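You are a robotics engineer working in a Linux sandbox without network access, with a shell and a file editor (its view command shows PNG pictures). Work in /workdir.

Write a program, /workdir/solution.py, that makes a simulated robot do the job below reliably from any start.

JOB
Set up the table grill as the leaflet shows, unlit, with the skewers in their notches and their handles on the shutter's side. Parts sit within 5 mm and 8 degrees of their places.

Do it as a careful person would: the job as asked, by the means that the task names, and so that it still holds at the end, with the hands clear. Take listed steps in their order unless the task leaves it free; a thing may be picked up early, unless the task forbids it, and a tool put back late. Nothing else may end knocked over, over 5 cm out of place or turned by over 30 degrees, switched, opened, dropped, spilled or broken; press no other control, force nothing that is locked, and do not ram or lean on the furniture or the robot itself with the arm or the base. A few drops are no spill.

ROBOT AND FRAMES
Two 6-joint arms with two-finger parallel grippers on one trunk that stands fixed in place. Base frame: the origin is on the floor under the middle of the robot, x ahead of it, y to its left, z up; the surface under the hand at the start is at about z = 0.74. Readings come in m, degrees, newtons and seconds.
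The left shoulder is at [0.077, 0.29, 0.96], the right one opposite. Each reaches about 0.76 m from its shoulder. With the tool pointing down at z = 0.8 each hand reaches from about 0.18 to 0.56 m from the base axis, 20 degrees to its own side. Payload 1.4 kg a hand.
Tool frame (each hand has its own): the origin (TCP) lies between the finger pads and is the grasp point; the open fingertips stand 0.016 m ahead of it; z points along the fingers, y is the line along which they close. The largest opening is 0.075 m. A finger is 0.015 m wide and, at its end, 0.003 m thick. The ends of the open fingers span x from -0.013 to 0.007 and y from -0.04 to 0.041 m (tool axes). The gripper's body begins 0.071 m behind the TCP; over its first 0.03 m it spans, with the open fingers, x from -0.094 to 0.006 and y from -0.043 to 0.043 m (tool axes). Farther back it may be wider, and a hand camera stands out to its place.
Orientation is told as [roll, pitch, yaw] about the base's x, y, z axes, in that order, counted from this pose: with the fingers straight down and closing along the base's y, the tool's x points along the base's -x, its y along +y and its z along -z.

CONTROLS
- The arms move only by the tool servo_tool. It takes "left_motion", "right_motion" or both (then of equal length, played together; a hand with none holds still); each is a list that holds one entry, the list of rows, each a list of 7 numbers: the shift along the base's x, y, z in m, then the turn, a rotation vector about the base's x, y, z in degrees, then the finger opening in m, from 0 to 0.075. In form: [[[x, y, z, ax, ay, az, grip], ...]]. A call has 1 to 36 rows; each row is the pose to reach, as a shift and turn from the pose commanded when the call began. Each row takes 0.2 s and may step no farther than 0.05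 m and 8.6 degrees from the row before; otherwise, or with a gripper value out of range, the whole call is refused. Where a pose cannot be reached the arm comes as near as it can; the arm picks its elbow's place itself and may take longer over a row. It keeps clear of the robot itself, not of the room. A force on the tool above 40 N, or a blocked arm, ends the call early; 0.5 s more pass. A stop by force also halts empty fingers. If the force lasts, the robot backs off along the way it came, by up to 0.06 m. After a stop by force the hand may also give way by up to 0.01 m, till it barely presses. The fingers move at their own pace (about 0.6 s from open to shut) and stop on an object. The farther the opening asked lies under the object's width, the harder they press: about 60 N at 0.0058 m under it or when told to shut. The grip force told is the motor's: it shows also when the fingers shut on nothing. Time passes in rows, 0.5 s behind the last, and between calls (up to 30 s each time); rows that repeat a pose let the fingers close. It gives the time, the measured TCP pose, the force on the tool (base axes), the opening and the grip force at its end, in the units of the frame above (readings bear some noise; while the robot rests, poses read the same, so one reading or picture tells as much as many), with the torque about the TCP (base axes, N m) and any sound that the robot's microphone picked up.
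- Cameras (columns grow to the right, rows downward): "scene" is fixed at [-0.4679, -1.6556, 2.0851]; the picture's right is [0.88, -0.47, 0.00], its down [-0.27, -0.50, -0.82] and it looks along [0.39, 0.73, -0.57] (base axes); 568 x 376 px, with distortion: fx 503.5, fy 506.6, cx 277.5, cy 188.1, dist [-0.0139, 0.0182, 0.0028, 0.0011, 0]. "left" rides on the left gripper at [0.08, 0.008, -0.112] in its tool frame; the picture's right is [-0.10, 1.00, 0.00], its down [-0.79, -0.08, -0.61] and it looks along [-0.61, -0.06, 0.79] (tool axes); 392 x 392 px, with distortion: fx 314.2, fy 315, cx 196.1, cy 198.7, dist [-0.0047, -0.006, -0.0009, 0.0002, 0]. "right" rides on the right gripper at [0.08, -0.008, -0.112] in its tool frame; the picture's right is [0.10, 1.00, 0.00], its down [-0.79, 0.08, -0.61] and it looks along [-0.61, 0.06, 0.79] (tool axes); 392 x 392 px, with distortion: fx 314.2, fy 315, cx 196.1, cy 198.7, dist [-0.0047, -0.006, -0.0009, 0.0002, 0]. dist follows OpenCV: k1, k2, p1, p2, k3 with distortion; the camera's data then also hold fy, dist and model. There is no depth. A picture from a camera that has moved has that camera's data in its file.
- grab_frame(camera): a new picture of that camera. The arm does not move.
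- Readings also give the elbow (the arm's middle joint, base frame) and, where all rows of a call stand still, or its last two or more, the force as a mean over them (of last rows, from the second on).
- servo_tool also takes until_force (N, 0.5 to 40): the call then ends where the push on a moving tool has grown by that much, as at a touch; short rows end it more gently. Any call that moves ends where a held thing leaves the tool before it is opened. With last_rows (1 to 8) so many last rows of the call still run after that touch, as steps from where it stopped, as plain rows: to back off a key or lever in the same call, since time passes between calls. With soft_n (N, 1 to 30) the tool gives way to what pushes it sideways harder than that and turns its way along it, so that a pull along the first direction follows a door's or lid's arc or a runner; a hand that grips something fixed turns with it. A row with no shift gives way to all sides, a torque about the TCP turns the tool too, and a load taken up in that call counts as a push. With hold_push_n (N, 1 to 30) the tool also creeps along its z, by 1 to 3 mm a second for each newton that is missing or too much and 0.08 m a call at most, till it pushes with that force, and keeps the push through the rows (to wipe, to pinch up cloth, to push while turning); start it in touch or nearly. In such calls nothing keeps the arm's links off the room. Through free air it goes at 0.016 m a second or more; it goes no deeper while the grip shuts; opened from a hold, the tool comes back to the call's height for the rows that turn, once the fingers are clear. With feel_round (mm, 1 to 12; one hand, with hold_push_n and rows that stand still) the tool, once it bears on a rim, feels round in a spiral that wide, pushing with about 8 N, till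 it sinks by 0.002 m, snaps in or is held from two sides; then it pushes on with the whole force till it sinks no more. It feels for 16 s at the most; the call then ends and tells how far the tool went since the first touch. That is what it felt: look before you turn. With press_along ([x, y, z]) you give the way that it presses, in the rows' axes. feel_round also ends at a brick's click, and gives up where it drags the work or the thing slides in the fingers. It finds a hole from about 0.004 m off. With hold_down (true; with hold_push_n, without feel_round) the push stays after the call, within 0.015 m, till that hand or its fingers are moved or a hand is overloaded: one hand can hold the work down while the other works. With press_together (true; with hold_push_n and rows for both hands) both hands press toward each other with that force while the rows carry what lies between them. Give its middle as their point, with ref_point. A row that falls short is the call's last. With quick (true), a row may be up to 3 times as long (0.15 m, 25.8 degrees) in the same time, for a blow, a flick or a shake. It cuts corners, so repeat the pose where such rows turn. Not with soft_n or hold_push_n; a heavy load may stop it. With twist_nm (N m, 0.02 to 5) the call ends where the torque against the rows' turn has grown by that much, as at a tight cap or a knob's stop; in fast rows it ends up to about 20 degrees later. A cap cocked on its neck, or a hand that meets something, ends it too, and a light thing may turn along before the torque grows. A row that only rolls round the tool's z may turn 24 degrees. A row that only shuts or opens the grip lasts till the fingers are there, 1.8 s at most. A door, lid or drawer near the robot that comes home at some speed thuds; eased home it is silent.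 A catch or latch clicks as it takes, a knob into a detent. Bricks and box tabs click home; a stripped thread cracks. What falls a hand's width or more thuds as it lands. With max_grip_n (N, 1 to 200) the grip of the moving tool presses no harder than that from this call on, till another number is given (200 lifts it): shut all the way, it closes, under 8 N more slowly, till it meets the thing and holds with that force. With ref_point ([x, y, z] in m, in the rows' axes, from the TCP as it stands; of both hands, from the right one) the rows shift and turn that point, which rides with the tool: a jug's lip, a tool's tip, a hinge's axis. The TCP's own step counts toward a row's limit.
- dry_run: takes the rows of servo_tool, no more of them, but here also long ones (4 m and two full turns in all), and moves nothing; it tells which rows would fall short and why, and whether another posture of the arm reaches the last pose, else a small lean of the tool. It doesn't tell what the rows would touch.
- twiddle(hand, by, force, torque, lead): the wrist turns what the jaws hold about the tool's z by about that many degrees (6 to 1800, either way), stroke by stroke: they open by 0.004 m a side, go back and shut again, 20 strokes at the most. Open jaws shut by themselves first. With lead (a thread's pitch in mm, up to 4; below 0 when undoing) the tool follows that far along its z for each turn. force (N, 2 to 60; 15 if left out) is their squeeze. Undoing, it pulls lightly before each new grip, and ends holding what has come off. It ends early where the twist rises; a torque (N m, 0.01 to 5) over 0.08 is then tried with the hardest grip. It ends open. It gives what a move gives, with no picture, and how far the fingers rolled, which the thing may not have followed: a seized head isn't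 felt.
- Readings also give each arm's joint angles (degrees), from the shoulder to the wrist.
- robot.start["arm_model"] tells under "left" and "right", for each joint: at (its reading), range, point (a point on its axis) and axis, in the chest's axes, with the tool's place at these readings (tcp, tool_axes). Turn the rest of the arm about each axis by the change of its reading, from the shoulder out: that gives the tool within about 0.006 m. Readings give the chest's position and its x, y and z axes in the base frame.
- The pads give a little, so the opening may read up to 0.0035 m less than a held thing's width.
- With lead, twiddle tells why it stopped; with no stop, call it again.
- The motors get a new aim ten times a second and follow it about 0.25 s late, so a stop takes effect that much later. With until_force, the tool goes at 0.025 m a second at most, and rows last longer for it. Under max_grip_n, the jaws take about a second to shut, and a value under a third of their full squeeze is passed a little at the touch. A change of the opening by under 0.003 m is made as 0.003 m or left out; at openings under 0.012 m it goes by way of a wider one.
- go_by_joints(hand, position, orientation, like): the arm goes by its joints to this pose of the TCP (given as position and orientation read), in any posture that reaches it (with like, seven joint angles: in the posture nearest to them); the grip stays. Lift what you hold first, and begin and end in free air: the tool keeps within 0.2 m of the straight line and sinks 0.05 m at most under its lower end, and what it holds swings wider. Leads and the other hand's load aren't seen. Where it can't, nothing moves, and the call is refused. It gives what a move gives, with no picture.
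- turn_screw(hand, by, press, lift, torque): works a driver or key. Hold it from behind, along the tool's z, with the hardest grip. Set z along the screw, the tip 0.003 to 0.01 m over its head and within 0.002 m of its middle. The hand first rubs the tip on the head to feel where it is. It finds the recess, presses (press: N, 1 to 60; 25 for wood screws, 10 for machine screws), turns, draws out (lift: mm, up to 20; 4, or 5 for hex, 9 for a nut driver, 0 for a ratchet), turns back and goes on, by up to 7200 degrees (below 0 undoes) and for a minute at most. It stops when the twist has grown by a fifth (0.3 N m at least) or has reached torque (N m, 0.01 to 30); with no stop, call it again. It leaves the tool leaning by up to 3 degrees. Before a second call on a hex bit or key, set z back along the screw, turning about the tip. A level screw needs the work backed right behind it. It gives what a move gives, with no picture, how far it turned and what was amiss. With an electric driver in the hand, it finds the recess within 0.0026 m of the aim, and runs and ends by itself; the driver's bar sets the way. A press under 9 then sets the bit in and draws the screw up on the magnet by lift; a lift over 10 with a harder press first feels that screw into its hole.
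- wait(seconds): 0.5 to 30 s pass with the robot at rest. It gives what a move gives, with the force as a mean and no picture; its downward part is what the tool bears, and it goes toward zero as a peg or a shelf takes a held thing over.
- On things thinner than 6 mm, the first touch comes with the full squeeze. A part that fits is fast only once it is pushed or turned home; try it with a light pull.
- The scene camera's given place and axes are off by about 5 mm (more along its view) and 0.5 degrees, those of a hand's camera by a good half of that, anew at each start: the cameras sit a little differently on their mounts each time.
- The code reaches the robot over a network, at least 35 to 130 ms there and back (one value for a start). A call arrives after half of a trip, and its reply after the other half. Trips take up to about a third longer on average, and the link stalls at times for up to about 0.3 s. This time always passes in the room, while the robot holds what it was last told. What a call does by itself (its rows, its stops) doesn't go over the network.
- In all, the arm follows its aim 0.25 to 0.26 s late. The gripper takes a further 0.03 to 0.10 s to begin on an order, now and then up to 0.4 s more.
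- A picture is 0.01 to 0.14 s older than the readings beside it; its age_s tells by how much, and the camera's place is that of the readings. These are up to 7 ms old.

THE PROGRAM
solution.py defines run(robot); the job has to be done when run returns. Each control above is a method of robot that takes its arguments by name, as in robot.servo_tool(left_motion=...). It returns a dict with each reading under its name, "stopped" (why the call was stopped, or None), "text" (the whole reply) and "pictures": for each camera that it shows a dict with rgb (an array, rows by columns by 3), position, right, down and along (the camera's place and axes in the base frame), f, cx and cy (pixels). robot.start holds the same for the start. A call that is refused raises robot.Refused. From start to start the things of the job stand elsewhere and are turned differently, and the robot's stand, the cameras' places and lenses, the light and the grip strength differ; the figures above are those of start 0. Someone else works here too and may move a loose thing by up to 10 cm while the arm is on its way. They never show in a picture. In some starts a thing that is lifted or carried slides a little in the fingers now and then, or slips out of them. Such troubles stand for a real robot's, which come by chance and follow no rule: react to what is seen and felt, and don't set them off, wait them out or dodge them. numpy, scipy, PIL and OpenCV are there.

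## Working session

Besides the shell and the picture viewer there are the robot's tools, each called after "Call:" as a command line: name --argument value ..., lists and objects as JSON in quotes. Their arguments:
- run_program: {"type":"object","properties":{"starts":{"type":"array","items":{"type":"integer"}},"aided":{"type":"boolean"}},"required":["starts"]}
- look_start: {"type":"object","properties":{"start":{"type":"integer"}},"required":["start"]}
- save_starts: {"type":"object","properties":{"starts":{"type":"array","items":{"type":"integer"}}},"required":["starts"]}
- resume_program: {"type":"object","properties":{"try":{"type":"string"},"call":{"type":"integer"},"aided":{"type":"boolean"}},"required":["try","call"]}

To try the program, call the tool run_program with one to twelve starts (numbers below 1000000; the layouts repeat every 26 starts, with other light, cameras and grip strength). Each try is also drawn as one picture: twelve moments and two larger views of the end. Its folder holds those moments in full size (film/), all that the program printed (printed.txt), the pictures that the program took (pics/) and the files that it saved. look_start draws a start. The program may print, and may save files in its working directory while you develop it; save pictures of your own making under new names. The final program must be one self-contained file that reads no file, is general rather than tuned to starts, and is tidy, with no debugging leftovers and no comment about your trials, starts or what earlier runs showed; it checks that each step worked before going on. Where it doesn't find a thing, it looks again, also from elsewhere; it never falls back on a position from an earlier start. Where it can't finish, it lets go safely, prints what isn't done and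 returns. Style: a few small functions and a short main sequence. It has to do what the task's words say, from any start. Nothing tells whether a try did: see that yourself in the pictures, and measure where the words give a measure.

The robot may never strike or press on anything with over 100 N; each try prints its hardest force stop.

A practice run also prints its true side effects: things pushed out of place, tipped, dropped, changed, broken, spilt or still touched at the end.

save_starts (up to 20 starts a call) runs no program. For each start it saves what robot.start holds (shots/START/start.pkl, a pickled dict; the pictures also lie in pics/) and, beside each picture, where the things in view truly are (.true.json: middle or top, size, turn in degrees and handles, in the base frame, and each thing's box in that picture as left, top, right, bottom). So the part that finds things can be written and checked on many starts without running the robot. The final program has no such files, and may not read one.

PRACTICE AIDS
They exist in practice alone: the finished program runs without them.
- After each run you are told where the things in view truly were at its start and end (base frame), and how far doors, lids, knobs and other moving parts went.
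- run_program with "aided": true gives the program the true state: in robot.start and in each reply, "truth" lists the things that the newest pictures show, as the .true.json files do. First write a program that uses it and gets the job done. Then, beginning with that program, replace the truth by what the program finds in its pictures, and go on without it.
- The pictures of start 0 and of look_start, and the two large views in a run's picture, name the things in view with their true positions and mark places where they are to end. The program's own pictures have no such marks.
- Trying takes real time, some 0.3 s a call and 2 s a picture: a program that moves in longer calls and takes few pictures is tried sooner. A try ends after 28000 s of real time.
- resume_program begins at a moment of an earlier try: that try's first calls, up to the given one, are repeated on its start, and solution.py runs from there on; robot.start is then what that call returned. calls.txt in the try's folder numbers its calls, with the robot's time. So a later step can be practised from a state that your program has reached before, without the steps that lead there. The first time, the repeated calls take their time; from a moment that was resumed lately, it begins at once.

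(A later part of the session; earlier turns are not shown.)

```bash
cd /workdir && cat src/e_find.py src/f_bench.py
```

```text
# ---------------------------------------------------------------- finding things

CELL = 3 * MM
WORK_PLACE = (-0.48, 0.42, -0.268, 0.32)  # x from, x to, y from, y to, seen from the grill
SKEWERS = ('chicken', 'leek')
# What each kind looks like from above: its height, and patches (colour, weight, x from, x to, y from, y to).


def patch(colour, length, width):
    """A rectangle of one colour with none of that colour round it."""
    x, y = length / 2, width / 2
    sides = (-x, x, y + 4, y + 12), (-x, x, -y - 12, -y - 4), (x + 4, x + 12, -y, y), (-x - 12, -x - 4, -y, y)
    return [(colour, 1, -x, x, -y, y)] + [(colour, weight, *side) for weight, side in zip((-.3, -.3, -.2, -.2), sides)]


HANDLE = [(AMBER, 0.2, -98, -72, -4, 4), (AMBER, -0.1, -98, -72, 9, 17), (AMBER, -0.1, -98, -72, -17, -9)]
PATTERNS = {
    'leaflet': (4, [(PALE, 1, -210, 210, 3, 15), (PALE, -0.8, -210, 210, -15, -3), (PALE, -0.2, 216, 250, 3, 15),
                    (PALE, -0.2, -250, -216, 3, 15)]),
    'platter': (5, patch(PALE, 188, 258)),
    'pan': (6, patch(PALE, 196, 72) + [(DARK, 0.15, -15, 15, -8, 8)]),
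    'grate': (4, patch(DARK, 108, 95)),
    'rail': (23, patch(PALE, 258, 8)),
    'charcoal': (12, patch(DARK, 82, 24)),
    'chicken': (13, patch(RED, 72, 26) + HANDLE),
    'leek': (13, patch(GREEN, 70, 28) + HANDLE),
    'holder': (14, patch(AMBER, 70, 32) + [(RED, 0.8, -35, 35, -16, 16)]),
}


def from_above(shots, frame, extent, height, screens, images):
    """The shots' images blended on a level plane in the frame, and where any of them shows it."""
    x, y = np.meshgrid(np.arange(*extent[:2], CELL), np.arange(*extent[2:], CELL), indexing='ij')
    points = apply(frame, np.stack([x, y, np.full(x.shape, height)], -1))
    total, weights = 0, 0
    for shot in shots:
        eye = shot.eye
        local = apply(inv(eye), points)
        pixels, distance = project(shot.picture, local), norm(local, axis=-1)
        seen = lookup(shot.free, pixels) & (local[..., Z] > 0)
        for boxes, pose in screens:
            seen[seen] = ~hidden(apply(inv(pose), points[seen]), (inv(pose) @ eye)[:3, 3], boxes)
        weight = seen * ((eye[Z, 3] - points[..., Z]) / distance) ** 8 / distance ** 2
        total, weights = total + weight * lookup(images(shot), pixels), weights + weight
    return np.float32(total / (weights + 1e-9)), weights > 0


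def matches(maps, patches, frame, extent, angles, count):
    """The best places of a pattern in the maps, each as a score and a pose."""
    reach = int(np.hypot(*np.abs([p[2:] for p in patches]).reshape(-1, 2, 2).max((0, 2))) * MM / CELL) + 1
    u, v = np.mgrid[-reach:reach + 1, -reach:reach + 1] * CELL / MM
    scores = np.zeros((len(angles),) + maps.shape[1:], np.float32)
    for score, angle in zip(scores, angles):
        x, y, kernels = u * np.cos(angle) + v * np.sin(angle), v * np.cos(angle) - u * np.sin(angle), {}
        for colour, weight, x0, x1, y0, y1 in patches:
            inside = (np.minimum(np.minimum(x - x0, x1 - x), np.minimum(y - y0, y1 - y)) * MM / CELL + 0.5).clip(0, 1)
            kernels[colour] = kernels.get(colour, 0) + weight * inside / inside.sum()
        for colour, kernel in kernels.items():
            score += cv2.filter2D(maps[colour], -1, np.float32(kernel), borderType=cv2.BORDER_CONSTANT)
    best, which = scores.max(0), scores.argmax(0)
    peaks = np.argwhere(best == maximum_filter(best, 7))
    return [(best[i, j], frame @ shift(extent[0] + i * CELL, extent[2] + j * CELL) @ turn(Z, angles[which[i, j]]))
            for i, j in peaks[np.argsort(-best[tuple(peaks.T)])[:count]]]


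def grill_guesses(shot):
    """Places where bright strips look like the grill's rim."""
    frame, extent = shift(z=TABLE), (0.1, 0.8, -0.45, 0.75)
    light, seen = from_above([shot], frame, extent, 0.1, [], lambda shot: np.log(shot.tones.sum(-1) + 3))
    fine, coarse = (cv2.GaussianBlur(light, (0, 0), s) / (cv2.GaussianBlur(np.float32(seen), (0, 0), s) + 1e-6) for s in (1.3, 5))
    ridges = ((fine - coarse) / 0.06).clip(-1, 1) * seen
    rim = [(0, 0.35, -130, 130, 50, 66), (0, 0.35, -130, 130, -66, -50), (0, 0.15, 114, 130, -38, 38),
           (0, 0.15, -130, -114, -38, 38)]
    return matches(ridges[None], rim, frame, extent, np.arange(-180, 0, 4) * DEG, 4)


def detect(shots, grill, wanted, screens):
    """The likeliest poses of the wanted things (a list of kinds) on the table, each with its kind and score."""
    found = []
    for kind in filter(wanted.count, PATTERNS):
        height, patches = PATTERNS[kind]
        maps, seen = from_above(shots, grill.pose, WORK_PLACE, height * MM, screens, lambda shot: shot.colours)
        angles = np.zeros(1) if kind == 'leaflet' else np.arange(0, 360 if kind in SKEWERS else 180, 3) * DEG
        for score, pose in matches(maps, patches, grill.pose, WORK_PLACE, angles, 30):
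            points = apply(pose, SHAPES[kind].skin * (0.8, 0.5, 1))
            taken = [(k, p) for k, p, _ in found if k != 'platter' or kind not in SKEWERS]
            if score > 0.3 and [k for k, *_ in found].count(kind) < wanted.count(kind) and not any(
                    covers(*other, points) > 0.15 for other in taken):
                found.append((kind, pose, score))
    return found


def covers(kind, pose, points):
    """The share of the points that lie over a thing; a leaflet's picture reaches far behind it."""
    bounds = SHAPES[kind].bounds[:2] + (((-0.05, 0.05), (0, 0.4)) if kind == 'leaflet' else 0)
    local = apply(inv(pose), points)[:, :2]
    return np.mean(((local > bounds[:, 0]) & (local < bounds[:, 1])).all(1))


# ---------------------------------------------------------------- the robot at its work place

PARKED = np.array([0, -25, 95, 84, 0, 0]) * DEG
KIT = ['leaflet', 'platter', 'holder', 'pan'] + 2 * ['grate', 'rail', 'leek'] + 3 * ['chicken'] + 4 * ['charcoal']
LYING = six((5, 5, 0.3), (0.3, 0.3, 5))  # the doubt about a thing on the table whose place is known roughly
# How closely each kind comes to rest at its place.
RESTING = {
    'shutter': six((0.9, 0.8, 0.3), (1.5, 0.3, 0.8)),
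    'pan': six((1.5, 1.5, 0.3), (0.3, 0.3, 0.7)),
    'grate': six((1.5, 1, 0.3), (0.3, 0.3, 1)),
    'charcoal': six((3, 3, 0.4), (4, 0.7, 3)),
    'rail': six((2, 0.5, 0.3), (2, 0.2, 0.3)),
    'chicken': six((2, 1, 0.5), (5, 0.4, 0.7)),
}
RESTING['leek'] = RESTING['chicken']


class Bench:
    """Both arms and all the things that they have found."""

    def __init__(self, robot):
        self.arms = [Arm(robot, side) for side in ('left', 'right')]
        self.grill, self.things, self.failed_grips = None, [], []
        for arm in self.arms:
            arm.find_fingertips(arm.lens)

    def obstacles(self, arm, without=None):
        fixed = [(SHAPES['trunk'], np.eye(4)), (SHAPES['shoulders'], np.eye(4))]
        fixed += [(SHAPES['hand'], other.pose_for(BELIEF.values, PARKED)) for other in self.arms if other is not arm]
        if not self.grill:
            return fixed + [(SHAPES['unknown'], np.eye(4))]
        fixed += [(SHAPES[kind], self.grill.pose) for kind in ('grill', 'beyond', 'unsurveyed')[:2 if self.things else 3]]
        return fixed + [(thing.shape, thing.pose) for thing in self.things if thing not in (without, arm.held)]

    def screens(self):
        """What hides the table from the cameras."""
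        return [(SHAPES['trunk'].boxes, shift(0.012)), (self.grill.shape.bounds[None], self.grill.pose)]

    def go(self, arm, joints):
        """Takes an arm to these joint angles, once the other one is out of the way."""
        for other in self.arms:
            if other is not arm and norm(other.joints - PARKED) > 0.1:
                other.play(route(other, PARKED, self.obstacles(other)))
        arm.play(route(arm, joints, self.obstacles(arm)), 0.7 if arm.held else 1.0)

    def best_look(self, arm, tools, worth):
        """A shot from that one of the tool's poses which is worth most; None if none is worth anything."""
        joints = arm.joints_for(tools[arm.slack(tools) > 3 * DEG][:350])
        joints = joints[arm_room(arm, joints, self.obstacles(arm)) > 0.022]
        if len(joints):
            ranks = worth(arm.pose_for(BELIEF.values, joints)) * np.exp(-0.06 * norm(joints - arm.joints, axis=1))
            if ranks.max() > 0:
                self.go(arm, joints[ranks.argmax()])
                return arm.look()

    def look_at(self, arm, thing, distances=(0.15, 0.33), near=None, unlike=()):
        """A telling shot of a thing: from close to the tool's pose near, if given, and from other sides than unlike."""
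        if near is None:
            tools = viewpoints(thing.middle + RNG.normal(size=(50, 3)) * (0.02, 0.02, 0), *distances)
        else:
            moves = RNG.uniform((-1, -1, 0, -1, -1, -1), 1, (350, 6)) * six((90, 90, 100), 20) * RNG.uniform(size=(350, 1))
            tools = shift(*near[:3, 3]) @ twist(moves) @ shift(*-near[:3, 3]) @ near
        screens = [(SHAPES['trunk'].boxes, np.eye(4))] + [(other.shape.cores, other.pose) for other in [self.grill]
                                                          if other is not thing]

        def worth(tools):
            away = 0 if near is None else norm(untwist(inv(near) @ tools) / six(200, 60), axis=1)
            eyes = (tools @ inv(arm.pose) @ arm.camera.pose)[:, :3, 3]
            apart = np.prod([np.minimum(norm(eyes - shot.eye[:3, 3], axis=1), 0.13) for shot in unlike], 0)
            return precision(arm, tools, thing, screens) * np.exp(-away) * apart
        shot = self.best_look(arm, tools, worth)
        if not shot:
            raise Trouble('no way to look at the %s' % thing.kind)
        return shot

    def sight(self, shot, thing, pose=None):
        return shot.sight(thing, [self.grill] + self.things, pose)

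    def locate(self, shot, thing, least=0.5, leeways=()):
        return shot.locate(thing, [self.grill] + self.things, least, leeways) >= least

    def check_grill(self, shot):
        """Refines the grill's place and the arm's calibration; tells whether the shot agrees with them."""
        count = len(self.sight(shot, self.grill).points)
        return count < 60 or self.locate(shot, self.grill, 0.6, [LYING] * (count > 200)) or count < 200

    def find_grill(self):
        """Makes sure of the grill's place; searches for it if it is not there."""
        arm = max(self.arms, key=lambda arm: norm(arm.joints - PARKED))
        if self.grill and any(self.locate(self.look_at(arm, self.grill, (0.25, 0.45)), self.grill, 0.68, [LYING]) for _ in range(2)):
            return
        known, self.grill = self.grill, None
        grill = known or Thing('grill', np.eye(4), LYING)
        for attempt in range(12):
            arm = self.arms[attempt % 3 == 1]
            spot = np.array([(0.5, 0.1, 0.82), (0.5, -0.05, 0.82), (0.42, 0.35, 0.82)][attempt % 3])
            area = spot + RNG.normal(size=(60, 3)) * (0.06, 0.1, 0)
            shot = self.best_look(arm, viewpoints(spot + RNG.normal(size=(50, 3)) * 0.03, 0.27, 0.42), lambda tools: np.sqrt(
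                in_sight(arm, tools, area, [])).mean(1) * (abs(tools[:, Y, 3]) < 0.34))
            if shot and self.recognise_grill(shot, grill):
                return
        self.grill = known
        raise Trouble('the grill was not found')

    def recognise_grill(self, shot, grill):
        """Whether the shot shows the grill and closer looks bear it out."""
        spread = np.diag(six((20, 20, 12), (3, 3, 5)) ** 2)
        guesses = [(*fit([shot.sight(grill, pose=pose)], spread), pose) for _, pose in grill_guesses(shot)]
        move, _, share, pose = max(guesses, key=lambda guess: guess[2])
        pose, before = pose @ twist(move), (grill.base, BELIEF.values.copy(), BELIEF.spread.copy())
        grill.put(shift(*pose[:2, 3], TABLE) @ turn(Z, np.arctan2(pose[Y, X], pose[X, X])), six((50, 50, 0.1), (0.1, 0.1, 20)))
        if share >= 0.7 and len(shot.sight(grill).points) > 600 and shot.locate(grill, least=0.7, start=pose) >= 0.7:
            self.grill = grill
            if all(self.locate(self.look_at(shot.arm, grill, (0.22, 0.4)), grill, 0.68) for _ in range(2)):
                return True
        self.grill, (grill.base, BELIEF.values, BELIEF.spread) = None, before
        return False

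    def survey(self, wanted):
        """Looks over the whole work place until the wanted kinds of things are found there."""
        x, y = combinations(np.arange(-0.46, 0.41, 0.025), np.arange(-0.26, 0.29, 0.025))
        spots = np.c_[x, y, np.full(len(x), 0.01)]
        spots = spots[(box_distance(spots, self.grill.shape.bounds[None])[:, 0] > 0.015) & ((y < 0.21) | (x < -0.25))]
        spots, shots = apply(self.grill.pose, spots), []
        for enough in (0.55, 0.75, 0.9):
            seen = np.zeros(len(spots))
            for arm in sorted(self.arms, key=lambda arm: -norm(arm.joints - PARKED)):
                self.sweep(arm, spots, seen, enough, shots)
            found = detect(shots, self.grill, wanted, self.screens())
            if len(found) == len(wanted):
                break
        return found, shots

    def sweep(self, arm, spots, seen, enough, shots):
        """Takes shots until the arm's side of the spots has been seen well enough."""
        mine = norm(spots - arm.foot.base[:3, 3], axis=1) < norm(spots - arm.foot.base[:3, 3] * (1, -1, 1), axis=1) + 0.04

        def gain(tools):
            return (in_sight(arm, tools, spots[mine], self.screens()).clip(0, enough) - seen[mine]).clip(0).sum(1) - 1.5
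        if not any(shot.arm is arm for shot in shots) and mine.sum() > 20:
            shots.append(self.look_at(arm, self.grill, (0.22, 0.45)))
            self.check_grill(shots[-1])
        for _ in range(10):
            open_spots = spots[mine & (seen < enough)]
            shot = len(open_spots) and self.best_look(arm, viewpoints(open_spots, 0.24, 0.44), gain)
            if not shot:
                return
            self.check_grill(shot)
            np.maximum(seen, in_sight(arm, arm.pose[None], spots, self.screens())[0], out=seen)
            shots.append(shot)

    def find_things(self):
        """Finds all that lies on the table, afresh."""
        kept = [thing for thing in self.things if thing.carrier is self.grill or thing.kind == 'leaflet']
        wanted = list((Counter(KIT) - Counter(thing.kind for thing in kept)).elements())
        found, shots = self.survey(wanted)
        self.things = kept
        for kind, pose, _ in found:
            if kind in SKEWERS and any(covers(*other[:2], pose[None, :3, 3]) for other in found if other[0] == 'platter'):
                pose = shift(z=4 * MM) @ pose
            self.things.append(Thing(kind, pose @ turn(X, -30 * DEG * (kind == 'leaflet')), LYING))
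        for thing in self.things:
            if thing not in kept and thing.kind != 'leaflet':
                self.locate(max(shots, key=lambda shot: len(shot.sight(thing, [self.grill]).points) / norm(
                    shot.eye[:3, 3] - thing.middle) ** 0.5), thing, 0.55)
        if not any(thing.kind == 'shutter' for thing in kept):
            self.things += [Thing('shutter', shift(z=4 * MM), RESTING['shutter'], thing) for thing in self.things
                            if thing.kind == 'holder']
```

```bash
cd /workdir && cat src/g_grip.py src/h_hand.py
```

```text
# ---------------------------------------------------------------- choosing a grip

PAD = np.array([0.5, 0, 11]) * MM  # the spot on the fingers that is set on the part
# For each kind its grips: places along the part, height, turn of the jaws, width between them, and a cost.
GRIPS = {
    'shutter': [((0,), 41, 0, 6, 0)],
    'pan': [((0,), 15, 0, 5.4, 0), ((0,), 15, 90, 36, 0.5)],
    'grate': [((0,), 16, 0, 7.2, 0), ((0,), 16, 90, 31, 0.5)],
    'charcoal': [((0,), 11, 0, 25, 0), ((-14, 14), 11, 0, 25, 1), ((-27, 27), 11, 0, 24, 2.5)],
    'rail': [((0,), 16, 0, 9, 0.3), ((-22, 22), 18, 0, 9, 0)],
    'chicken': [((0,), 11.5, 0, 27, 0), ((-23.5, 23.5), 11.5, 0, 27, 0.7)],
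}
GRIPS['leek'] = GRIPS['chicken']
BACK = 0.06  # how far before the grip the hand stops to look


@lru_cache(maxsize=None)
def grips(kind):
    """Each grip's spot on the part, the tool's pose at that spot, the part's width there and the grip's cost."""
    rows = [(x * MM, z * MM, (yaw + flip) * DEG, tilt * DEG, width * MM, cost + (tilt / 40) ** 2 * (1 + (tilt < 0)))
            for xs, z, yaw, width, cost in GRIPS[kind] for x in xs for flip in (0, 180) for tilt in range(-40, 56, 5)]
    x, z, yaw, tilt, widths, costs = np.array(rows).T
    return shift(x, 0, z) @ turn(Z, yaw), turn(Y, -tilt) @ DOWN @ shift(*-PAD), widths, costs


@lru_cache(maxsize=None)
def releases(kind):
    """Poses in which a part may be let go, seen from its place, and their costs."""
    if kind == 'shutter':
        lean, depth = np.array([(6, 14), (9, 12), (12, 9), (15, 7), (18, 5)]).T
        poses = shift(0, 4.7 * MM, (28.4 - depth) * MM) @ turn(X, lean * DEG) @ shift(y=-3 * MM)
        return poses, (lean / 12) ** 2
    if kind == 'rail':
        lean, depth = combinations(np.arange(-12, 25, 4), (7, 10))
        depth = np.minimum(depth, 70 / (abs(lean) + 1)) * MM
        poses = shift(z=13.4 * MM - depth / 2) @ turn(X, lean * DEG) @ shift(z=-depth / 2)
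        return poses, (lean / 8) ** 2 + 0.7 * (depth < 8 * MM)
    leans, ease = (np.arange(-32, 33, 4), 16) if kind in ('charcoal', *SKEWERS) else (np.arange(-12, 13, 4), 5)
    lean, drop = combinations(leans, (1, 4, 8, 13, 20))
    shape = SHAPES[kind]
    poses = shift(z=shape.middle[Z]) @ turn(X, lean * DEG) @ shift(z=-shape.middle[Z])
    sunk = 0 if kind in SKEWERS else -apply(poses, shape.skin)[..., Z].min(1)
    return shift(z=drop * MM + sunk) @ poses, (lean / ease) ** 2 + (drop / 6) ** 2


class Stop:
    """The ways to have the hand at one end of a carry: rows are grips, columns their variants.

    Their clearance is worked out only as they come into question.
    """

    def __init__(self, arm, part, pose, tools, costs, approaches, openings, obstacles, wanted):
        self.arm, self.part, self.pose, self.tools, self.obstacles, self.wanted = arm, part, pose, tools, obstacles, wanted
        self.openings = np.broadcast_to(openings, costs.shape)
        self.approaches = np.broadcast_to(approaches, costs.shape + (3,))
        slack = arm.slack(tools) / DEG
        self.costs = np.where(slack > 0, costs + (1 - slack / 8).clip(0) ** 2, np.inf)
        self.checked, self.least = np.isinf(self.costs), self.costs.min(1)

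    def best(self, grip):
        """The tool's pose, the way that it comes from and its opening, in the grip's cheapest variant."""
        variant = grip, self.costs[grip].argmin()
        return self.tools[variant], self.approaches[variant], self.openings[variant]

    def check(self, grip):
        """Whether the grip's cheapest variant has been checked; if not, a few more are."""
        order = np.argsort(self.costs[grip])
        if self.checked[grip, order[0]]:
            return True
        batch = grip, order[~self.checked[grip, order]][:32]
        room = hand_room(self.tools[batch], self.openings[batch], self.obstacles)
        good = np.flatnonzero(room > self.wanted - 5 * MM)
        offsets = np.linspace(0.15, 1, 6)[:, None, None] ** 2 * self.approaches[batch][good]
        ways = shift(*np.moveaxis(offsets, -1, 0)) @ self.tools[batch][good]
        on_way = hand_room(ways.reshape(-1, 4, 4), np.tile(self.openings[batch][good], 6), self.obstacles).reshape(6, -1)
        room[good] = np.minimum(room[good], np.where(self.arm.slack(ways) > 0, on_way, -1).min(0))
        lack = (self.wanted - room).clip(0) / (5 * MM)
        self.costs[batch] += np.where(lack < 1, 3 * lack ** 2, np.inf)
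        self.checked[batch], self.least[grip] = True, self.costs[grip].min()
        return False


def pick_stop(bench, arm, part, pose):
    """Ways to take a part that lies at the pose. The jaws may come askew or leaning: they right it as they shut."""
    spots, holds, widths, costs = grips(part.kind)
    lean, skew, spare = combinations(np.arange(-32, 33, 8), np.arange(-30, 31, 10), (9, 16))
    rise = shift(z=abs(np.sin(lean * DEG)) * widths[:, None] / 4)
    tools = pose @ spots[:, None] @ rise @ turn(Z, skew * DEG) @ turn(X, lean * DEG) @ holds[:, None]
    openings = (widths[:, None] / np.cos(skew * DEG) + (spare + 0.4 * abs(skew)) * MM).clip(0, OPEN).round(3)
    costs = costs[:, None] + (lean / 12) ** 2 + (skew / 12) ** 2 + 0.3 * (spare < 16)
    for failed in bench.failed_grips:
        costs = costs + 2 * np.exp(-norm(untwist(inv(failed) @ tools) / six(25, 20), axis=-1) ** 2)
    obstacles = bench.obstacles(arm, part) + [(part.shape, pose)]
    return Stop(arm, part, pose, tools, costs, -BACK * tools[..., :3, Z], openings, obstacles, 5.5 * MM)


def place_stop(bench, arm, parts, place, holds, widths):
    """Ways to bring one of the parts, held in these ways, to a place."""
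    part = parts[0]
    poses, costs = releases(part.kind)
    if part.kind not in SKEWERS:
        poses, costs = np.vstack([poses, poses @ turn(Z, np.pi)]), np.r_[costs, costs]
    poses, spare = place @ np.vstack([poses, poses]), np.repeat((4, 10), len(poses)) * MM
    costs = np.r_[costs + 0.4, costs]
    tools, rises = poses @ holds[:, None], np.maximum(TABLE + 0.115 - poses[:, Z, 3], 0.03)[:, None]
    ups = poses[:, :3, Z] if part.kind == 'shutter' else np.eye(3)[Z] + 0.5 * (poses[:, :3, Z] - np.eye(3)[Z]) * (
        part.kind == 'charcoal')
    return Stop(arm, part, place, tools, np.tile(costs, (len(holds), 1)), ups * rises,
                widths[:, None] + spare, bench.obstacles(arm, part), 4 * MM)


def cheapest(plans, limit=np.inf):
    """The cheapest plan's cost, its first carry and the grip for that. A plan is a list of carries, a carry of stops."""
    while True:
        totals = [[sum(stop.least for stop in carry) for carry in plan] for plan in plans]
        costs = [sum(map(np.min, total)) + 4 * (len(total) - 1) for total in totals]
        if min(costs) > limit:
            return np.inf, None, None
        if min(costs) > 25:
            raise Trouble('no way to handle the %s' % plans[0][0][0].part.kind)
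        best = np.argmin(costs)
        if all([stop.check(total.argmin()) for carry, total in zip(plans[best], totals[best]) for stop in carry]):
            return costs[best], plans[best][0], totals[best][0].argmin()


# ---------------------------------------------------------------- taking and placing

# The leaflet's steps: each part's kind and its place, seen from the grill.
STEPS = ([('shutter', shift(0, -70.2 * MM, 16.6 * MM)), ('pan', shift(0, 0, 20.5 * MM))]
         + [('grate', shift(x * MM, 0, 46 * MM)) for x in (-57.5, 57.5)]
         + [('charcoal', shift(x * MM, y * MM, 51.3 * MM)) for y in (23.5, -23.5) for x in (-56, 56)]
         + [('rail', shift(0, y * MM, 86.6 * MM)) for y in (43, -43)]
         + [(kind, shift(x * MM, 0, 95.6 * MM) @ turn(Z, 90 * DEG)) for kind, x in zip(3 * SKEWERS, range(-88, 89, 44))])
# How a part is fed into its guides, one corner first: the height of their mouth and how deep the corner dips; then,
# along x and y, the part's slant, how far it first keeps off the low side, and how far it is then pressed towards it.
GUIDES = {
    'shutter': (45, 4, (8, 0), (3, 0), (3.5, 0)),
    'pan': (46, 6, (3, 8), (4, 4), (6, 6)),
    'grate': (100, 6, (0, 7), (0, 4), (0, 5)),
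    'rail': (100, 4, (0, 14), (0, 3.5), (0, 3.5)),
}
ASTRAY = six(4, 4), six(10, 10)  # how far a part may lie from where it was put
SQUEEZE = {'chicken': 10, 'leek': 10, 'charcoal': 30}  # newtons; the other parts bear the full grip


def free_spots(bench, part):
    """Places on the table, in easy reach, where a part may be set down for a new grip."""
    x, y, yaw = RNG.uniform((0.27, -0.4, -np.pi), (0.56, 0.55, np.pi), (400, 3)).T
    spots = shift(x, y, TABLE) @ turn(Z, yaw)
    lifted = apply(shift(z=0.03) @ spots, part.shape.skin)
    around = [(shape, shift(z=0.03) @ pose) for shape, pose in bench.obstacles(bench.arms[0], part)]
    on_table = apply(inv(bench.grill.pose), lifted)[..., Y].min(1) > WORK_PLACE[2] + 0.03
    return spots[on_table & (clearance(lifted, 0.0, around) > 0.02)][:12]


def plan_carry(bench, parts, place):
    """The first carry of the best way to get one of the parts to the place, and the grip for it."""
    spots, holds, widths, _ = grips(parts[0].kind)
    ends = {arm: place_stop(bench, arm, parts, place, spots @ holds, widths) for arm in bench.arms}
    picks = [pick_stop(bench, arm, part, part.pose) for part in parts for arm in bench.arms]
    plans = [[(pick, ends[pick.arm])] for pick in picks]
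    if cheapest(plans, 7)[0] > 7 and parts[0].kind != 'shutter':
        _, (easiest,), _ = cheapest([[(pick,)] for pick in picks])
        for spot in free_spots(bench, easiest.part):
            firsts = [(pick, place_stop(bench, pick.arm, [pick.part], spot, spots @ holds, widths))
                      for pick in picks if pick.part is easiest.part]
            seconds = [(pick_stop(bench, arm, easiest.part, spot), ends[arm]) for arm in bench.arms]
            plans += itertools.product(firsts, seconds)
    return cheapest(plans)[1:]


def lifted(tool, pose):
    """The tool's pose once it has lifted a part at this pose clear of the table or of the grill."""
    return shift(z=0.04 if pose[Z, 3] < TABLE + 0.01 else max(TABLE + 0.115 - pose[Z, 3], 0.04)) @ tool


def find_again(bench, shot, part, doubt):
    """Finds a part near where it was. The shutter is told best by its holder."""
    was, thing = part.middle, part.carrier or part
    if thing is bench.grill:
        found = bench.check_grill(shot) and bench.locate(shot, part, 0.5, ASTRAY)
    else:
        BELIEF.widen(thing.slots, doubt)
        found = bench.locate(shot, thing, 0.6, [3 * LYING]) and (thing is part or bench.locate(shot, part))
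    if not found or norm(part.middle - was) > 0.02:
        raise Trouble('the %s is not where it was' % part.kind)


def reach_for(bench, pick, grip):
    """Brings the open hand before a part and looks closely; tells whether there is still room for the grip."""
    arm, part = pick.arm, pick.part
    tool, _, opening = pick.best(grip)
    way = inv(pick.pose) @ tool @ shift(z=-np.array([0, 0.01, 0.025, BACK]))
    planned = hand_room(part.pose @ way, opening, bench.obstacles(arm)).min()
    arm.set_grip(opening)
    bench.go(arm, arm.joints_for(part.pose @ way[-1]))
    shot = arm.look()
    find_again(bench, shot, part, LYING / 2)
    for other in bench.things:
        if other is not part and other.carrier is None and other.kind != 'leaflet' and hand_room(
                tool[None], opening, [(other.shape, other.pose)])[0] < 0.015 and len(bench.sight(shot, other).points) > 50:
            bench.locate(shot, other, 0.7, [LYING])
    room = hand_room(part.pose @ way, opening, bench.obstacles(arm)).min()
    return room > min(planned - 0.5 * MM, 3.5 * MM) and arm.slack(part.pose @ way).min() > -DEG


def take(bench, pick, grip):
    """Grips the part before the hand and lifts it."""
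    arm, part, grasp = pick.arm, pick.part, inv(pick.pose) @ pick.best(grip)[0]
    spot, hold, width, _ = (table[grip] for table in grips(part.kind))
    bench.failed_grips.append(part.pose @ grasp)
    for back in (0.025, 0.008):
        if arm.move(part.pose @ grasp @ shift(z=-back)) > 8 * MM:
            raise Trouble('something is in the way to the %s' % part.kind)
        if back > 0.01:
            find_again(bench, arm.look(), part, LYING / 5)
    if arm.move(part.pose @ grasp) > 5 * MM:
        raise Trouble('the fingers did not get round the %s' % part.kind)
    miss, up = untwist(inv(part.pose @ grasp) @ arm.pose), lifted(arm.pose, part.pose)
    arm.set_grip(0, max_grip_n=SQUEEZE.get(part.kind, 200))
    if not width - 4.5 * MM < arm.width < width + 6 * MM:
        raise Trouble('the %s was not gripped well' % part.kind)
    arm.held, pose = part, inv(spot @ hold @ twist(miss * (1, 0, 1, 0, 1, 0)))
    part.put(pose, sliding(pose, 1, 0.7) + (six(0.3, 0.5) if part.kind in GUIDES else six(0.7, 2)), arm)
    arm.move(up)
    bench.failed_grips.pop()


def sliding(pose, millimetres, degrees):
    """The doubt about a part that has this pose in the hand and may slide and swivel between the pads.

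    Depth gets little of it: the camera can hardly tell it.
    """
    axes = np.abs(pose[:3, :3]).round()
    return six(axes[X] * millimetres + axes[Z] * millimetres / 4, axes[Y] * degrees)


def look_with_load(bench, shot):
    """Finds how the held part lies between the pads, and where the grill is."""
    part = shot.arm.held
    bench.locate(shot, part, 0.5, [sliding(part.base, 3, 4), sliding(part.base, 6, 12)])
    if not bench.check_grill(shot):
        raise Trouble('the grill is not where it was')


def entry(part, release, sides, share):
    """The poses that feed a part into its guides, low towards the sides and with a share of its full slant."""
    mouth, dip, slant, off, press = (np.array(measure) * MM for measure in GUIDES[part.kind])
    up = np.r_[np.where(slant, share * sides * np.tan(slant / MM * DEG), release[:2, Z]), 1]
    slanted = release @ twist(np.r_[0, 0, 0, np.cross((0, 0, 1), up @ release[:3, :3])])
    slanted = shift(-0.1 * release[X, 3], 0, mouth - dip - apply(slanted, part.shape.foot)[:, Z].min()) @ slanted
    level = shift(-0.1 * release[X, 3], 0, max(mouth - dip - 2 * MM - apply(release, part.shape.foot)[:, Z].max(), 0)) @ release
    off, press = -share * sides * off, share * sides * press
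    return np.array([shift(*off, dip + 5 * MM) @ slanted, shift(*off) @ slanted, shift(*press) @ slanted, shift(*press) @ level])


def way_in(bench, arm, release):
    """The poses of the held part, seen from the grill, from just over its place to within its guides, if it has any."""
    part = arm.held
    if part.kind not in GUIDES or norm(release[:2, 3]) > 0.08:
        return [shift(z=5 * MM) @ release]

    def cost(choice):
        tools = bench.grill.pose @ entry(part, release, *choice) @ inv(part.pose) @ arm.pose
        room, slack = hand_room(tools, arm.width, bench.obstacles(arm)).min(), arm.slack(tools).min()
        return max(4 - room / MM, 0) ** 2 + max(2 - slack / DEG, 0) ** 2 - 12 * choice[1] + RNG.uniform()
    choices = itertools.product(np.array([(1, 1), (1, -1), (-1, 1), (-1, -1)]), (1, 0.6, 0.2))
    choice = min(choices, key=cost)
    log('  entry', choice)
    return entry(part, release, *choice)


def lower(bench, arm, release, rise):
    """Takes the held part down to a pose seen from the grill; tells whether it got there."""
    def aim(pose):
        return bench.grill.pose @ pose @ inv(arm.held.pose) @ arm.pose

    def miss(pose):
        return apply(inv(bench.grill.pose) @ arm.held.pose, arm.held.shape.foot) - apply(pose, arm.held.shape.foot)
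    (first, *inside), way = way_in(bench, arm, release), rise @ bench.grill.pose[:3, :3] / rise[Z]
    bench.go(arm, arm.joints_for(aim(shift(*way * max(release[Z, 3] + rise[Z] - first[Z, 3], 0.025)) @ first)))
    arm.move(aim(shift(*way * 0.018) @ first))
    look_with_load(bench, arm.look())
    for height in (7 * MM, 0):
        if arm.move(aim(shift(*way * height) @ first)) > 8 * MM:
            return False
    if inside:
        arm.move(*map(aim, inside), pace=0.08, touch=True)
        log('  inside', miss(inside[-1]).mean(0) * 1000, 'top %.1f' % (miss(inside[-1])[:, Z].max() * 1000))
        if miss(inside[-1])[:, Z].mean() > 6 * MM:
            return False
    for pose in shift(z=np.arange(0, (inside or [first])[-1][Z, 3] - release[Z, 3] + 1e-6, 0.018)[::-1]) @ release:
        arm.move(aim(pose), pace=0.25, touch=True)
        if miss(pose)[:, Z].mean() > 6 * MM:
            return False
    look_with_load(bench, arm.look())
    log('  bottom', arm.held.kind, miss(release).mean(0) * 1000, 'top %.1f' % (miss(release)[:, Z].max() * 1000))
    return miss(release)[:, Z].max() < 6 * MM and norm(miss(release).mean(0)[:2]) < (5 if inside else 2.5) * MM


def put(bench, arm, place):
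    """Brings the held part to a place and lets it go."""
    part, place = arm.held, inv(bench.grill.pose) @ place

    def plan():
        hold, width = inv(part.pose) @ arm.pose, arm.width + 1.5 * MM
        _, (stop,), _ = cheapest([[(place_stop(bench, arm, [part], bench.grill.pose @ place, hold[None], np.array([width])),)]])
        return stop.best(0)
    for _ in range(4):
        tool, rise, _ = plan()
        look_with_load(bench, bench.look_at(arm, bench.grill, near=shift(*rise) @ tool))
        tool, rise, opening = plan()
        release = inv(bench.grill.pose) @ tool @ inv(arm.pose) @ part.pose
        log('  release', s6(inv(place) @ release), 'opening %.0f' % (opening * 1000))
        if lower(bench, arm, release, rise):
            return let_go(bench, arm, place @ turn(Z, np.pi * (release[X, :2] @ place[X, :2] < 0)), opening, rise)
        arm.move(shift(*rise * min((TABLE + 0.125 - part.pose[Z, 3]) / rise[Z], 1)) @ arm.pose)
    raise Trouble('the %s does not go into its place' % part.kind)


def let_go(bench, arm, place, opening, rise):
    part, arm.held = arm.held, None
    if place[Z, 3] > 5 * MM:
        part.put(place, RESTING[part.kind], bench.grill)
    else:
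        part.put(bench.grill.pose @ place, LYING)
    arm.set_grip(opening)
    arm.move(shift(*rise) @ arm.pose)
    arm.set_grip(OPEN if hand_room(arm.pose[None], OPEN, bench.obstacles(arm))[0] > 5 * MM else opening)


def inspect(bench, arm, part):
    """Finds where a part has come to rest in the grill, from more sides if that does not seem to be its place."""
    place, shots, sights = part.base, [], []
    for _ in range(4):
        shots.append(bench.look_at(arm, part, unlike=shots))
        if bench.check_grill(shots[-1]):
            sights.append(bench.sight(shots[-1], part, bench.grill.pose @ place))
            move, left, share, _ = fit_with_leeway(sights, np.diag(RESTING[part.kind] ** 2), ASTRAY)
            log('  inspect', part.kind, '%.2f' % share, s6(twist(move)))
            part.put(place @ twist(move), np.sqrt(np.diag(left)) + six(0.5, 0.3), bench.grill)
            if seated(part) and share > 0.85 - 0.1 * len(sights) or len(sights) >= 3 and share > 0.55:
                return
    bench.things.remove(part)
    raise Trouble('the %s is not where it was put' % part.kind)


def seated(part, places=STEPS):
    """Whether a part sits at one of the places that are meant for its kind."""
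    if getattr(part.carrier, 'kind', None) != 'grill':
        return False
    poses = inv([place for kind, place in places if kind == part.kind]) @ inv(part.carrier.pose) @ part.pose
    along = poses[:, X, X] if part.kind in SKEWERS else abs(poses[:, X, X])
    askew, tilt = (4, 5) if part.kind in GUIDES else (6, 30)
    off = norm(apply(poses, part.shape.middle[None])[:, 0] - part.shape.middle, axis=1)
    return np.any((off < min(3.8 + 0.4 * part.corrections, 5) * MM) & (along > np.cos(askew * DEG)) & (poses[:, Z, Z] > np.cos(tilt * DEG)))


def pending(bench):
    return [(kind, place) for kind, place in STEPS
            if not any(seated(part, [(kind, place)]) for part in bench.things if part.kind == kind)]


def advance(bench, kind, place):
    """Carries one part to the place, or to where it can be gripped better."""
    parts = [part for part in bench.things if part.kind == kind and not seated(part)]
    astray = [part for part in parts if part.carrier is bench.grill]
    if not parts:
        raise Trouble('no %s was found' % kind)
    for part in astray:
        part.corrections += 1
    for _ in range(4):
        (pick, end), grip = plan_carry(bench, astray or parts, bench.grill.pose @ place)
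        if reach_for(bench, pick, grip):
            break
    else:
        raise Trouble('no room to grip the %s' % kind)
    take(bench, pick, grip)
    put(bench, pick.arm, end.pose)
    if pick.part.carrier:
        inspect(bench, pick.arm, pick.part)
    log('PLACED', kind, s6(inv(end.pose) @ pick.part.pose), seated(pick.part))


def back_off(bench):
    """Takes the hands up and out of whatever they have met, and notes what has slipped out of them."""
    for arm in bench.arms:
        if arm.held:
            arm.note(arm.robot.wait(seconds=1.5))
            if arm.width < 2.5 * MM:
                bench.things.remove(arm.held)
                arm.held = None
        if arm.grip == 0 and not arm.held:
            arm.set_grip(arm.width + 8 * MM)
        if arm.pose[Z, 3] < TABLE + 0.13:
            arm.move(lifted(arm.pose, arm.held.pose) if arm.held else arm.pose @ shift(z=-0.04))


def empty_hands(bench):
    for arm in bench.arms:
        if arm.held:
            put(bench, arm, free_spots(bench, arm.held)[0])
        if hand_room(arm.pose[None], OPEN, bench.obstacles(arm))[0] < 5 * MM:
            bench.go(arm, PARKED)
        arm.set_grip(OPEN)
```

```bash
cd /workdir && cat x_dbg.py x_main.py build.py ed.py t16.py lg.py en.py; cat /tmp/rpl.out | tail -5
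```

```text
# ---- debugging harness (not part of the final program)
import pickle,time,os,traceback,sys
from PIL import Image,ImageDraw
np.set_printoptions(precision=1,suppress=True,linewidth=200)
KIND={'ash pan':'pan','fire grate':'grate','charcoal stick':'charcoal','vent shutter':'shutter','skewer rail':'rail','chicken skewer':'chicken','leek skewer':'leek','clay table grill':'grill','shutter holder':'holder','skewer platter':'platter'}
class D: n=0;truth=[];bench=None;t0=time.time();c0=time.process_time();f=None;last=None;rec=[]
def log(*a):
    D.f=D.f or open('log.txt','w');print('[%d]'%D.n,*a,file=D.f,flush=True)
class Spy:
    def __init__(s,r):s.r=r;s.start=r.start;s.Refused=r.Refused
    def __getattr__(s,k):
        def f(**a):
            r=getattr(s.r,k)(**a);D.n+=1;D.last=r
            D.rec.append((a,{q:v for q,v in r.items() if q not in('pictures','text')}))
            if k=='grab_frame':
                D.truth=r.get('truth',[])
                for t in D.truth:
                    if KIND.get(t['name'])=='grill':D.G=shift(*t['centre'])@turn(Z,t['yaw']*DEG)@shift(0,5.45*MM,-.05)
            if r.get('stopped'):log('STOPPED',r['stopped'])
            for l in r.get('text','').split('\n'):
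                if any(w in l for w in('sound','thud','click','heard')):log('TEXT',l[:200])
            return r
        return f
D.G=None
def s6(T):v=untwist(T)/six(1,1);return '(%.1f %.1f %.1f|%.1f %.1f %.1f)'%tuple(v)
def overlay(shot,thing):
    if not hasattr(shot,'im'):shot.im=Image.fromarray(shot.picture['rgb']).resize((784,784),Image.BICUBIC);shot.n=D.n
    b=D.bench;s=shot.sight(thing,[b.grill]+b.things if b and b.grill else []);px=project(shot.picture,apply(s.pose,s.points))
    d=ImageDraw.Draw(shot.im)
    for u,v in px*2+0.5:d.rectangle((u-.5,v-.5,u+.5,v+.5),fill=(0,255,0) if thing.kind!='grill' else (255,0,255))
    os.makedirs('ov',exist_ok=True);shot.im.save('ov/%03d.jpg'%shot.n,quality=88)
    return len(px)
def true_of(th):
    """the nearest true thing of that kind: its middle in the true grill's frame, and its record"""
    b=D.bench
    if D.G is None or not b.grill:return None
    m=apply(inv(b.grill.pose),th.middle[None])[0]
    tr=[(apply(inv(D.G),np.array([t['centre']]))[0],t) for t in D.truth if KIND.get(t['name'])==th.kind]
    return min(tr,key=lambda p:norm(p[0]-m)) if tr else None
def err(th):
    t=true_of(th)
    if t is None:return ''
    if th.kind=='grill':return (th.pose-D.G)[:3,3]*1000
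    return '%s tilt %d'%((apply(inv(D.bench.grill.pose),th.middle[None])[0]-t[0])*1000,t[1]['tilt'])
def off_place(p,t):
    k=KIND[t['name']];d,pl=min(((p-apply(pl,SHAPES[k].middle[None])[0],pl) for kk,pl in STEPS if kk==k),key=lambda d:norm(d[0]))
    if k=='grate':d=d+pl[:3,3]*(1.5/57.5,0,0)
    return d*1000,(t['yaw']-np.arctan2(D.G[Y,X],D.G[X,X])/DEG+90)%180-90,t['tilt']
def truly(th):
    t=true_of(th)
    return '' if t is None else 'TRUE %s yaw %.0f tilt %.0f'%off_place(*t)
_fit=fit
def fit(*a):
    r=_fit(*a);D.shares.append(r[2]);return r
D.shares=[]
_locate=Shot.locate
def locate(shot,thing,others=(),least=0.5,*a,**k):
    before=inv(shot.eye)@thing.pose;D.shares=[]
    share=_locate(shot,thing,others,least,*a,**k)
    if thing.kind!='hand':
        n=overlay(shot,thing);after=inv(shot.eye)@thing.pose
        log('  loc',shot.arm.side[0],thing.kind,'/'.join('%.2f'%s+'*'*int(s==share and len(D.shares)>1) for s in D.shares),n,'moved',s6(inv(before)@after),'vs truth',err(thing))
    return share
Shot.locate=locate
_fwl=fit_with_leeway
def fit_with_leeway(sights,*a):
    D.shares=[];D.sights=sights;return _fwl(sights,*a)
_inspect=inspect
def inspect(bench,arm,part):
    try:_inspect(bench,arm,part)
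    finally:
        for s in D.sights:
            if s.shape is part.shape:overlay(s.view,part)
        log('  inspected',part.kind,'/'.join('%.2f'%s for s in D.shares),'err',err(part),truly(part))
_let_go=let_go
def let_go(bench,arm,place,opening,rise):
    part=arm.held;log('  before release',truly(part))
    if D.G is not None and part.kind=='charcoal':
        arm.set_grip(opening);arm.robot.grab_frame(camera=arm.side);log('  opened',truly(part))
    return _let_go(bench,arm,place,opening,rise)
def verdict(robot):
    """true offsets of what shows at the end"""
    seen={}
    for c in('scene','left','right'):
        robot.grab_frame(camera=c)
        for t in D.truth:seen[t['name'],tuple(t['centre'])]=t
    out=[]
    for t in seen.values():
        if KIND.get(t['name']) in dict(STEPS):
            d,yaw,tilt=off_place(apply(inv(D.G),np.array([t['centre']]))[0],t);log('END',KIND[t['name']],d,'yaw %.0f tilt %.0f'%(yaw,tilt))
            out.append('%s %.1f'%(KIND[t['name']][:4],norm(d))+(' %d/%d'%(yaw,tilt) if max(abs(yaw),tilt)>4 else ''))
    print(len(out),'seen;',', '.join(sorted(o for o in out if float(o.split()[1])>3 or '/' in o)))
def traced(owner,name,after=None):
    f=getattr(owner,name) if owner else globals()[name]
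    def g(*a,**k):
        t=time.process_time()
        try:r=f(*a,**k)
        except Trouble as e:
            if not getattr(e,'told',0):log('TROUBLE in',name,':',e);e.told=1
            raise
        if after:after(r,time.process_time()-t,*a,**k)
        return r
    if owner:setattr(owner,name,g)
    else:globals()[name]=g
traced(Arm,'move',lambda r,t,arm,*a,**k:log('  move miss(base)',(arm.pose-a[-1])[:3,3]*1000,'rot',untwist(inv(a[-1])@arm.pose)[3:]/DEG,'F',arm.force))
traced(Arm,'set_grip',lambda r,t,arm,w,**k:log('  grip %.1f -> %.1f'%(w*1000,arm.width*1000)))
traced(Bench,'go',lambda r,t,b,arm,j:log('  go',arm.side[0],j/DEG,'miss',(arm.joints-j)/DEG,'%.1fs'%t))
traced(None,'cheapest',lambda r,t,*a,**k:log('  cheapest %.1f %.1fs'%(r[0],t)))
traced(Bench,'find_things',lambda r,t,b:log('things',Counter(t.kind for t in b.things),'%.0fs'%t))
_init=Bench.__init__
def init(b,robot):D.bench=b;_init(b,robot)
Bench.__init__=init
def checkpoint(extra=None):
    b=D.bench;rs=[a.robot for a in b.arms]
    for a in b.arms:a.robot=None
    ids={id(o):i for i,o in enumerate(b.arms+[b.grill]+b.things)}
    def fr(f):return (f.slots,f.base,ids.get(id(f.carrier)))
    st=dict(n=D.n,v=BELIEF.values,s=BELIEF.spread,rng=RNG.bit_generator.state,extra=extra,things=[(t.kind,fr(t)) for t in [b.grill]+b.things],
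        arms=[dict(camera=fr(a.camera),held=ids.get(id(a.held)),**{k:getattr(a,k) for k in('joints','grip','width','reading','lens')}) for a in b.arms])
    os.makedirs('ck',exist_ok=True);pickle.dump(st,open('ck/%d.pkl'%D.n,'wb'))
    for a,r in zip(b.arms,rs):a.robot=r
    log('CHECKPOINT',extra,'cpu %.0f wall %.0f'%(time.process_time()-D.c0,time.time()-D.t0))
def restore(st,robot):
    b=Bench.__new__(Bench);D.bench=b;D.n=st['n']
    if robot is not None:robot.start=dict(robot.start,pictures={s:a['lens'] for s,a in zip(('left','right'),st['arms'])})
    b.arms=[Arm(robot,s) for s in('left','right')];b.failed_grips=[]
    T=[Thing(k,np.eye(4),LYING) for k,_ in st['things']];b.grill,b.things=T[0],T[1:];objs=b.arms+T
    def fr(f,v):f.slots,f.base,f.carrier=v[0],v[1],None if v[2] is None else objs[v[2]]
    for t,(_,v) in zip(T,st['things']):fr(t,v)
    for a,s in zip(b.arms,st['arms']):
        fr(a.camera,s['camera']);a.held=None if s['held'] is None else objs[s['held']]
        for k in('joints','grip','width','reading','lens'):setattr(a,k,s[k])
    BELIEF.values,BELIEF.spread=st['v'],st['s'];RNG.bit_generator.state=st['rng']
    return b
def run(robot):
    robot=Spy(robot)
    bench=Bench(robot);carries=0
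    try:
        for k in range(6):
            try:
                back_off(bench)
                bench.find_grill()
                empty_hands(bench)
                bench.find_things()
                while pending(bench) and carries<26:
                    checkpoint(len(pending(bench)));carries+=1
                    advance(bench,*pending(bench)[0])
                break
            except Trouble as e:
                log('FAILED',e);print(D.n,str(e)[:60])
                if 'no way to handle' in str(e):break
        for a in bench.arms:bench.go(a,PARKED)
        print('left',len(pending(bench)),'carries',carries)
        if D.G is not None:verdict(robot)
    except Exception:
        log(traceback.format_exc());print(traceback.format_exc().splitlines()[-1])
    pickle.dump(D.rec,open('rec.pkl','wb'))
import glob,sys
src=''.join(open(f).read() for f in sorted(glob.glob('/workdir/src/[a-y]_*.py')))
open('/workdir/core.py','w').write(src)
if len(sys.argv)>1:
    open('/workdir/solution.py','w').write(src+''.join('\n\n'+open(f).read() for f in sys.argv[1:] if f!='final'))
def sub(f,*pairs):
    f=f if f.startswith('x_') or f.startswith('t') else 'src/'+f
    s=open(f).read()
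    for a,b in zip(pairs[::2],pairs[1::2]):
        assert s.count(a)==1,(f,a,s.count(a));s=s.replace(a,b)
    open(f,'w').write(s)
def cut(f,a,b,new):
    f=f if f.startswith('x_') or f.startswith('t') else 'src/'+f
    s=open(f).read();assert s.count(a)==1,(f,a,s.count(a));i=s.index(a);j=s.index(b,i+1) if b else len(s)
    open(f,'w').write(s[:i]+new+s[j:])
# offline run with a perfect robot and the true layout
import sys,os,time
os.makedirs('/tmp/fake',exist_ok=True)
exec(open('/workdir/core.py').read());exec(open('/workdir/x_dbg.py').read())
import core,t14,ds
from cam import start
class Fake:
    class Refused(Exception):pass
    def __init__(s,n):
        s.start=start(n);s.r={k:v for k,v in s.start.items()};s.width=0.01
    def grab_frame(s,camera):
        a=next(a for a in D.bench.arms if a.side==camera);c=a.reading@a.camera.base
        return dict(pictures={camera:dict(s.start['pictures'][camera],position=c[:3,3],right=c[:3,0],down=c[:3,1],along=c[:3,2])})
    def servo_tool(s,**k):
        for side in('left','right'):
            if side+'_motion' in k:
                rows=np.array(k[side+'_motion'][0]);d=np.diff(np.vstack([0*rows[0],rows]),axis=0)
                assert len(rows)<=36 and norm(d[:,:3],axis=1).max()<=.05
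                R=Rotation.from_rotvec(np.vstack([[0,0,0],rows[:,3:6]]),degrees=True);assert (R[1:]*R[:-1].inv()).magnitude().max()<8.6*DEG
                s.r[side+'_position']=s.r[side+'_position']+rows[-1,:3]
                s.r[side+'_orientation']=(R[-1]*Rotation.from_euler('xyz',s.r[side+'_orientation'],degrees=True)).as_euler('xyz',degrees=True)
                s.r[side+'_gripper_width']=max(rows[-1,6],s.width)
        return dict(s.r,stopped=None)
Shot.locate=lambda *a,**k:1.0
fit_with_leeway=lambda s,sp,l:(setattr(D,'sights',[]),(np.zeros(6),sp,1.0,0))[1]
_take=take
def take(bench,pick,grip):
    R.width=grips(pick.part.kind)[2][grip];out.append('%s %s%.1f'%(pick.part.kind[:3],pick.arm.side[0],pick.least[grip]));_take(bench,pick,grip)
_ch=cheapest
def cheapest(plans,*a):
    r=_ch(plans,*a);D.cost=r[0];return r
_pc=plan_carry
def plan_carry(*a):
    r=_pc(*a);out.append('|%.1f'%D.cost);return r
def layout(n):
    if n in ds.NS:return ds.load(n)[1],t14.LEAF[n]
if __name__=='__main__':
  for n in map(int,sys.argv[1:]):
    os.chdir('/workdir');R=Fake(n);BELIEF.__init__();T,leaf=layout(n);b=Bench(Spy(R));out=[];t0=time.time();os.chdir('/tmp/fake')
    for k,p in T:
        t=Thing(k,p,LYING)
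        if k=='grill':b.grill=t
        else:b.things.append(t)
    b.things.append(Thing('leaflet',b.grill.pose@shift(*leaf)@turn(X,-30*DEG),LYING))
    for _ in range(24):
        if not pending(b):break
        kind,place=pending(b)[0]
        try:advance(b,kind,place)
        except Trouble as e:
            part=next((a.held for a in b.arms if a.held),None) or [t for t in b.things if t.kind==kind and not seated(t)][0]
            out.append('[%s %.2f %.2f]'%(e,*part.middle[:2]));part.put(place,LYING,b.grill)
            for a in b.arms:a.held=None
    print(n,round(time.time()-t0),' '.join(out),flush=True)
import sys,glob,re
run=glob.glob('/workdir/runs/%03d_start%s'%(int(sys.argv[1]),sys.argv[2]))[0]
for l in open(run+'/log.txt'):
    m=re.match(r'\[(\d+)\]',l)
    if m and any(int(a.split('-')[0])<=int(m[1])<=int(a.split('-')[-1]) for a in sys.argv[3:]) and 'TEXT stopped' not in l:
        l=re.sub(r' +',' ',l.rstrip());l=re.sub(r' rot \[.*?\]','',l).replace('vs truth','T').replace('miss(base) ','').replace('[ ','[')
        print(l[:150])
import sys,glob,re
import numpy as np
R={}
for d in sorted(glob.glob('runs/%03d_start*'%int(sys.argv[1]))):
    L=open(d+'/log.txt').read().split('\n');kind=None;cur=None
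    for l in L:
        m=re.search(r'loc [lr] (shutter|pan|grate|rail) ',l)
        if m:kind=m[1]
        f=lambda s:[float(x) for x in re.findall(r'-?\d+\.?\d*',s)]
        if ' entry ' in l:v=f(l);cur=['%s:%d'%(d.split('start')[1],v[0]),'%+d%+d'%(v[1],v[2])+('' if v[3]==1 else '/%.1f'%v[3])];R.setdefault(kind,[]).append(cur)
        if ' inside ' in l and cur:cur.append('in %.0f %.0f %.0f'%tuple(f(l)[1:4]))
        if ' bottom ' in l and cur:cur.append('bot %.0f %.0f %.0f'%tuple(f(l)[1:4]));cur=None
for k,v in R.items():
    if k in sys.argv[2:]:print(k,' | '.join(' '.join(c) for c in v))
19_33 39
19_36 57
```

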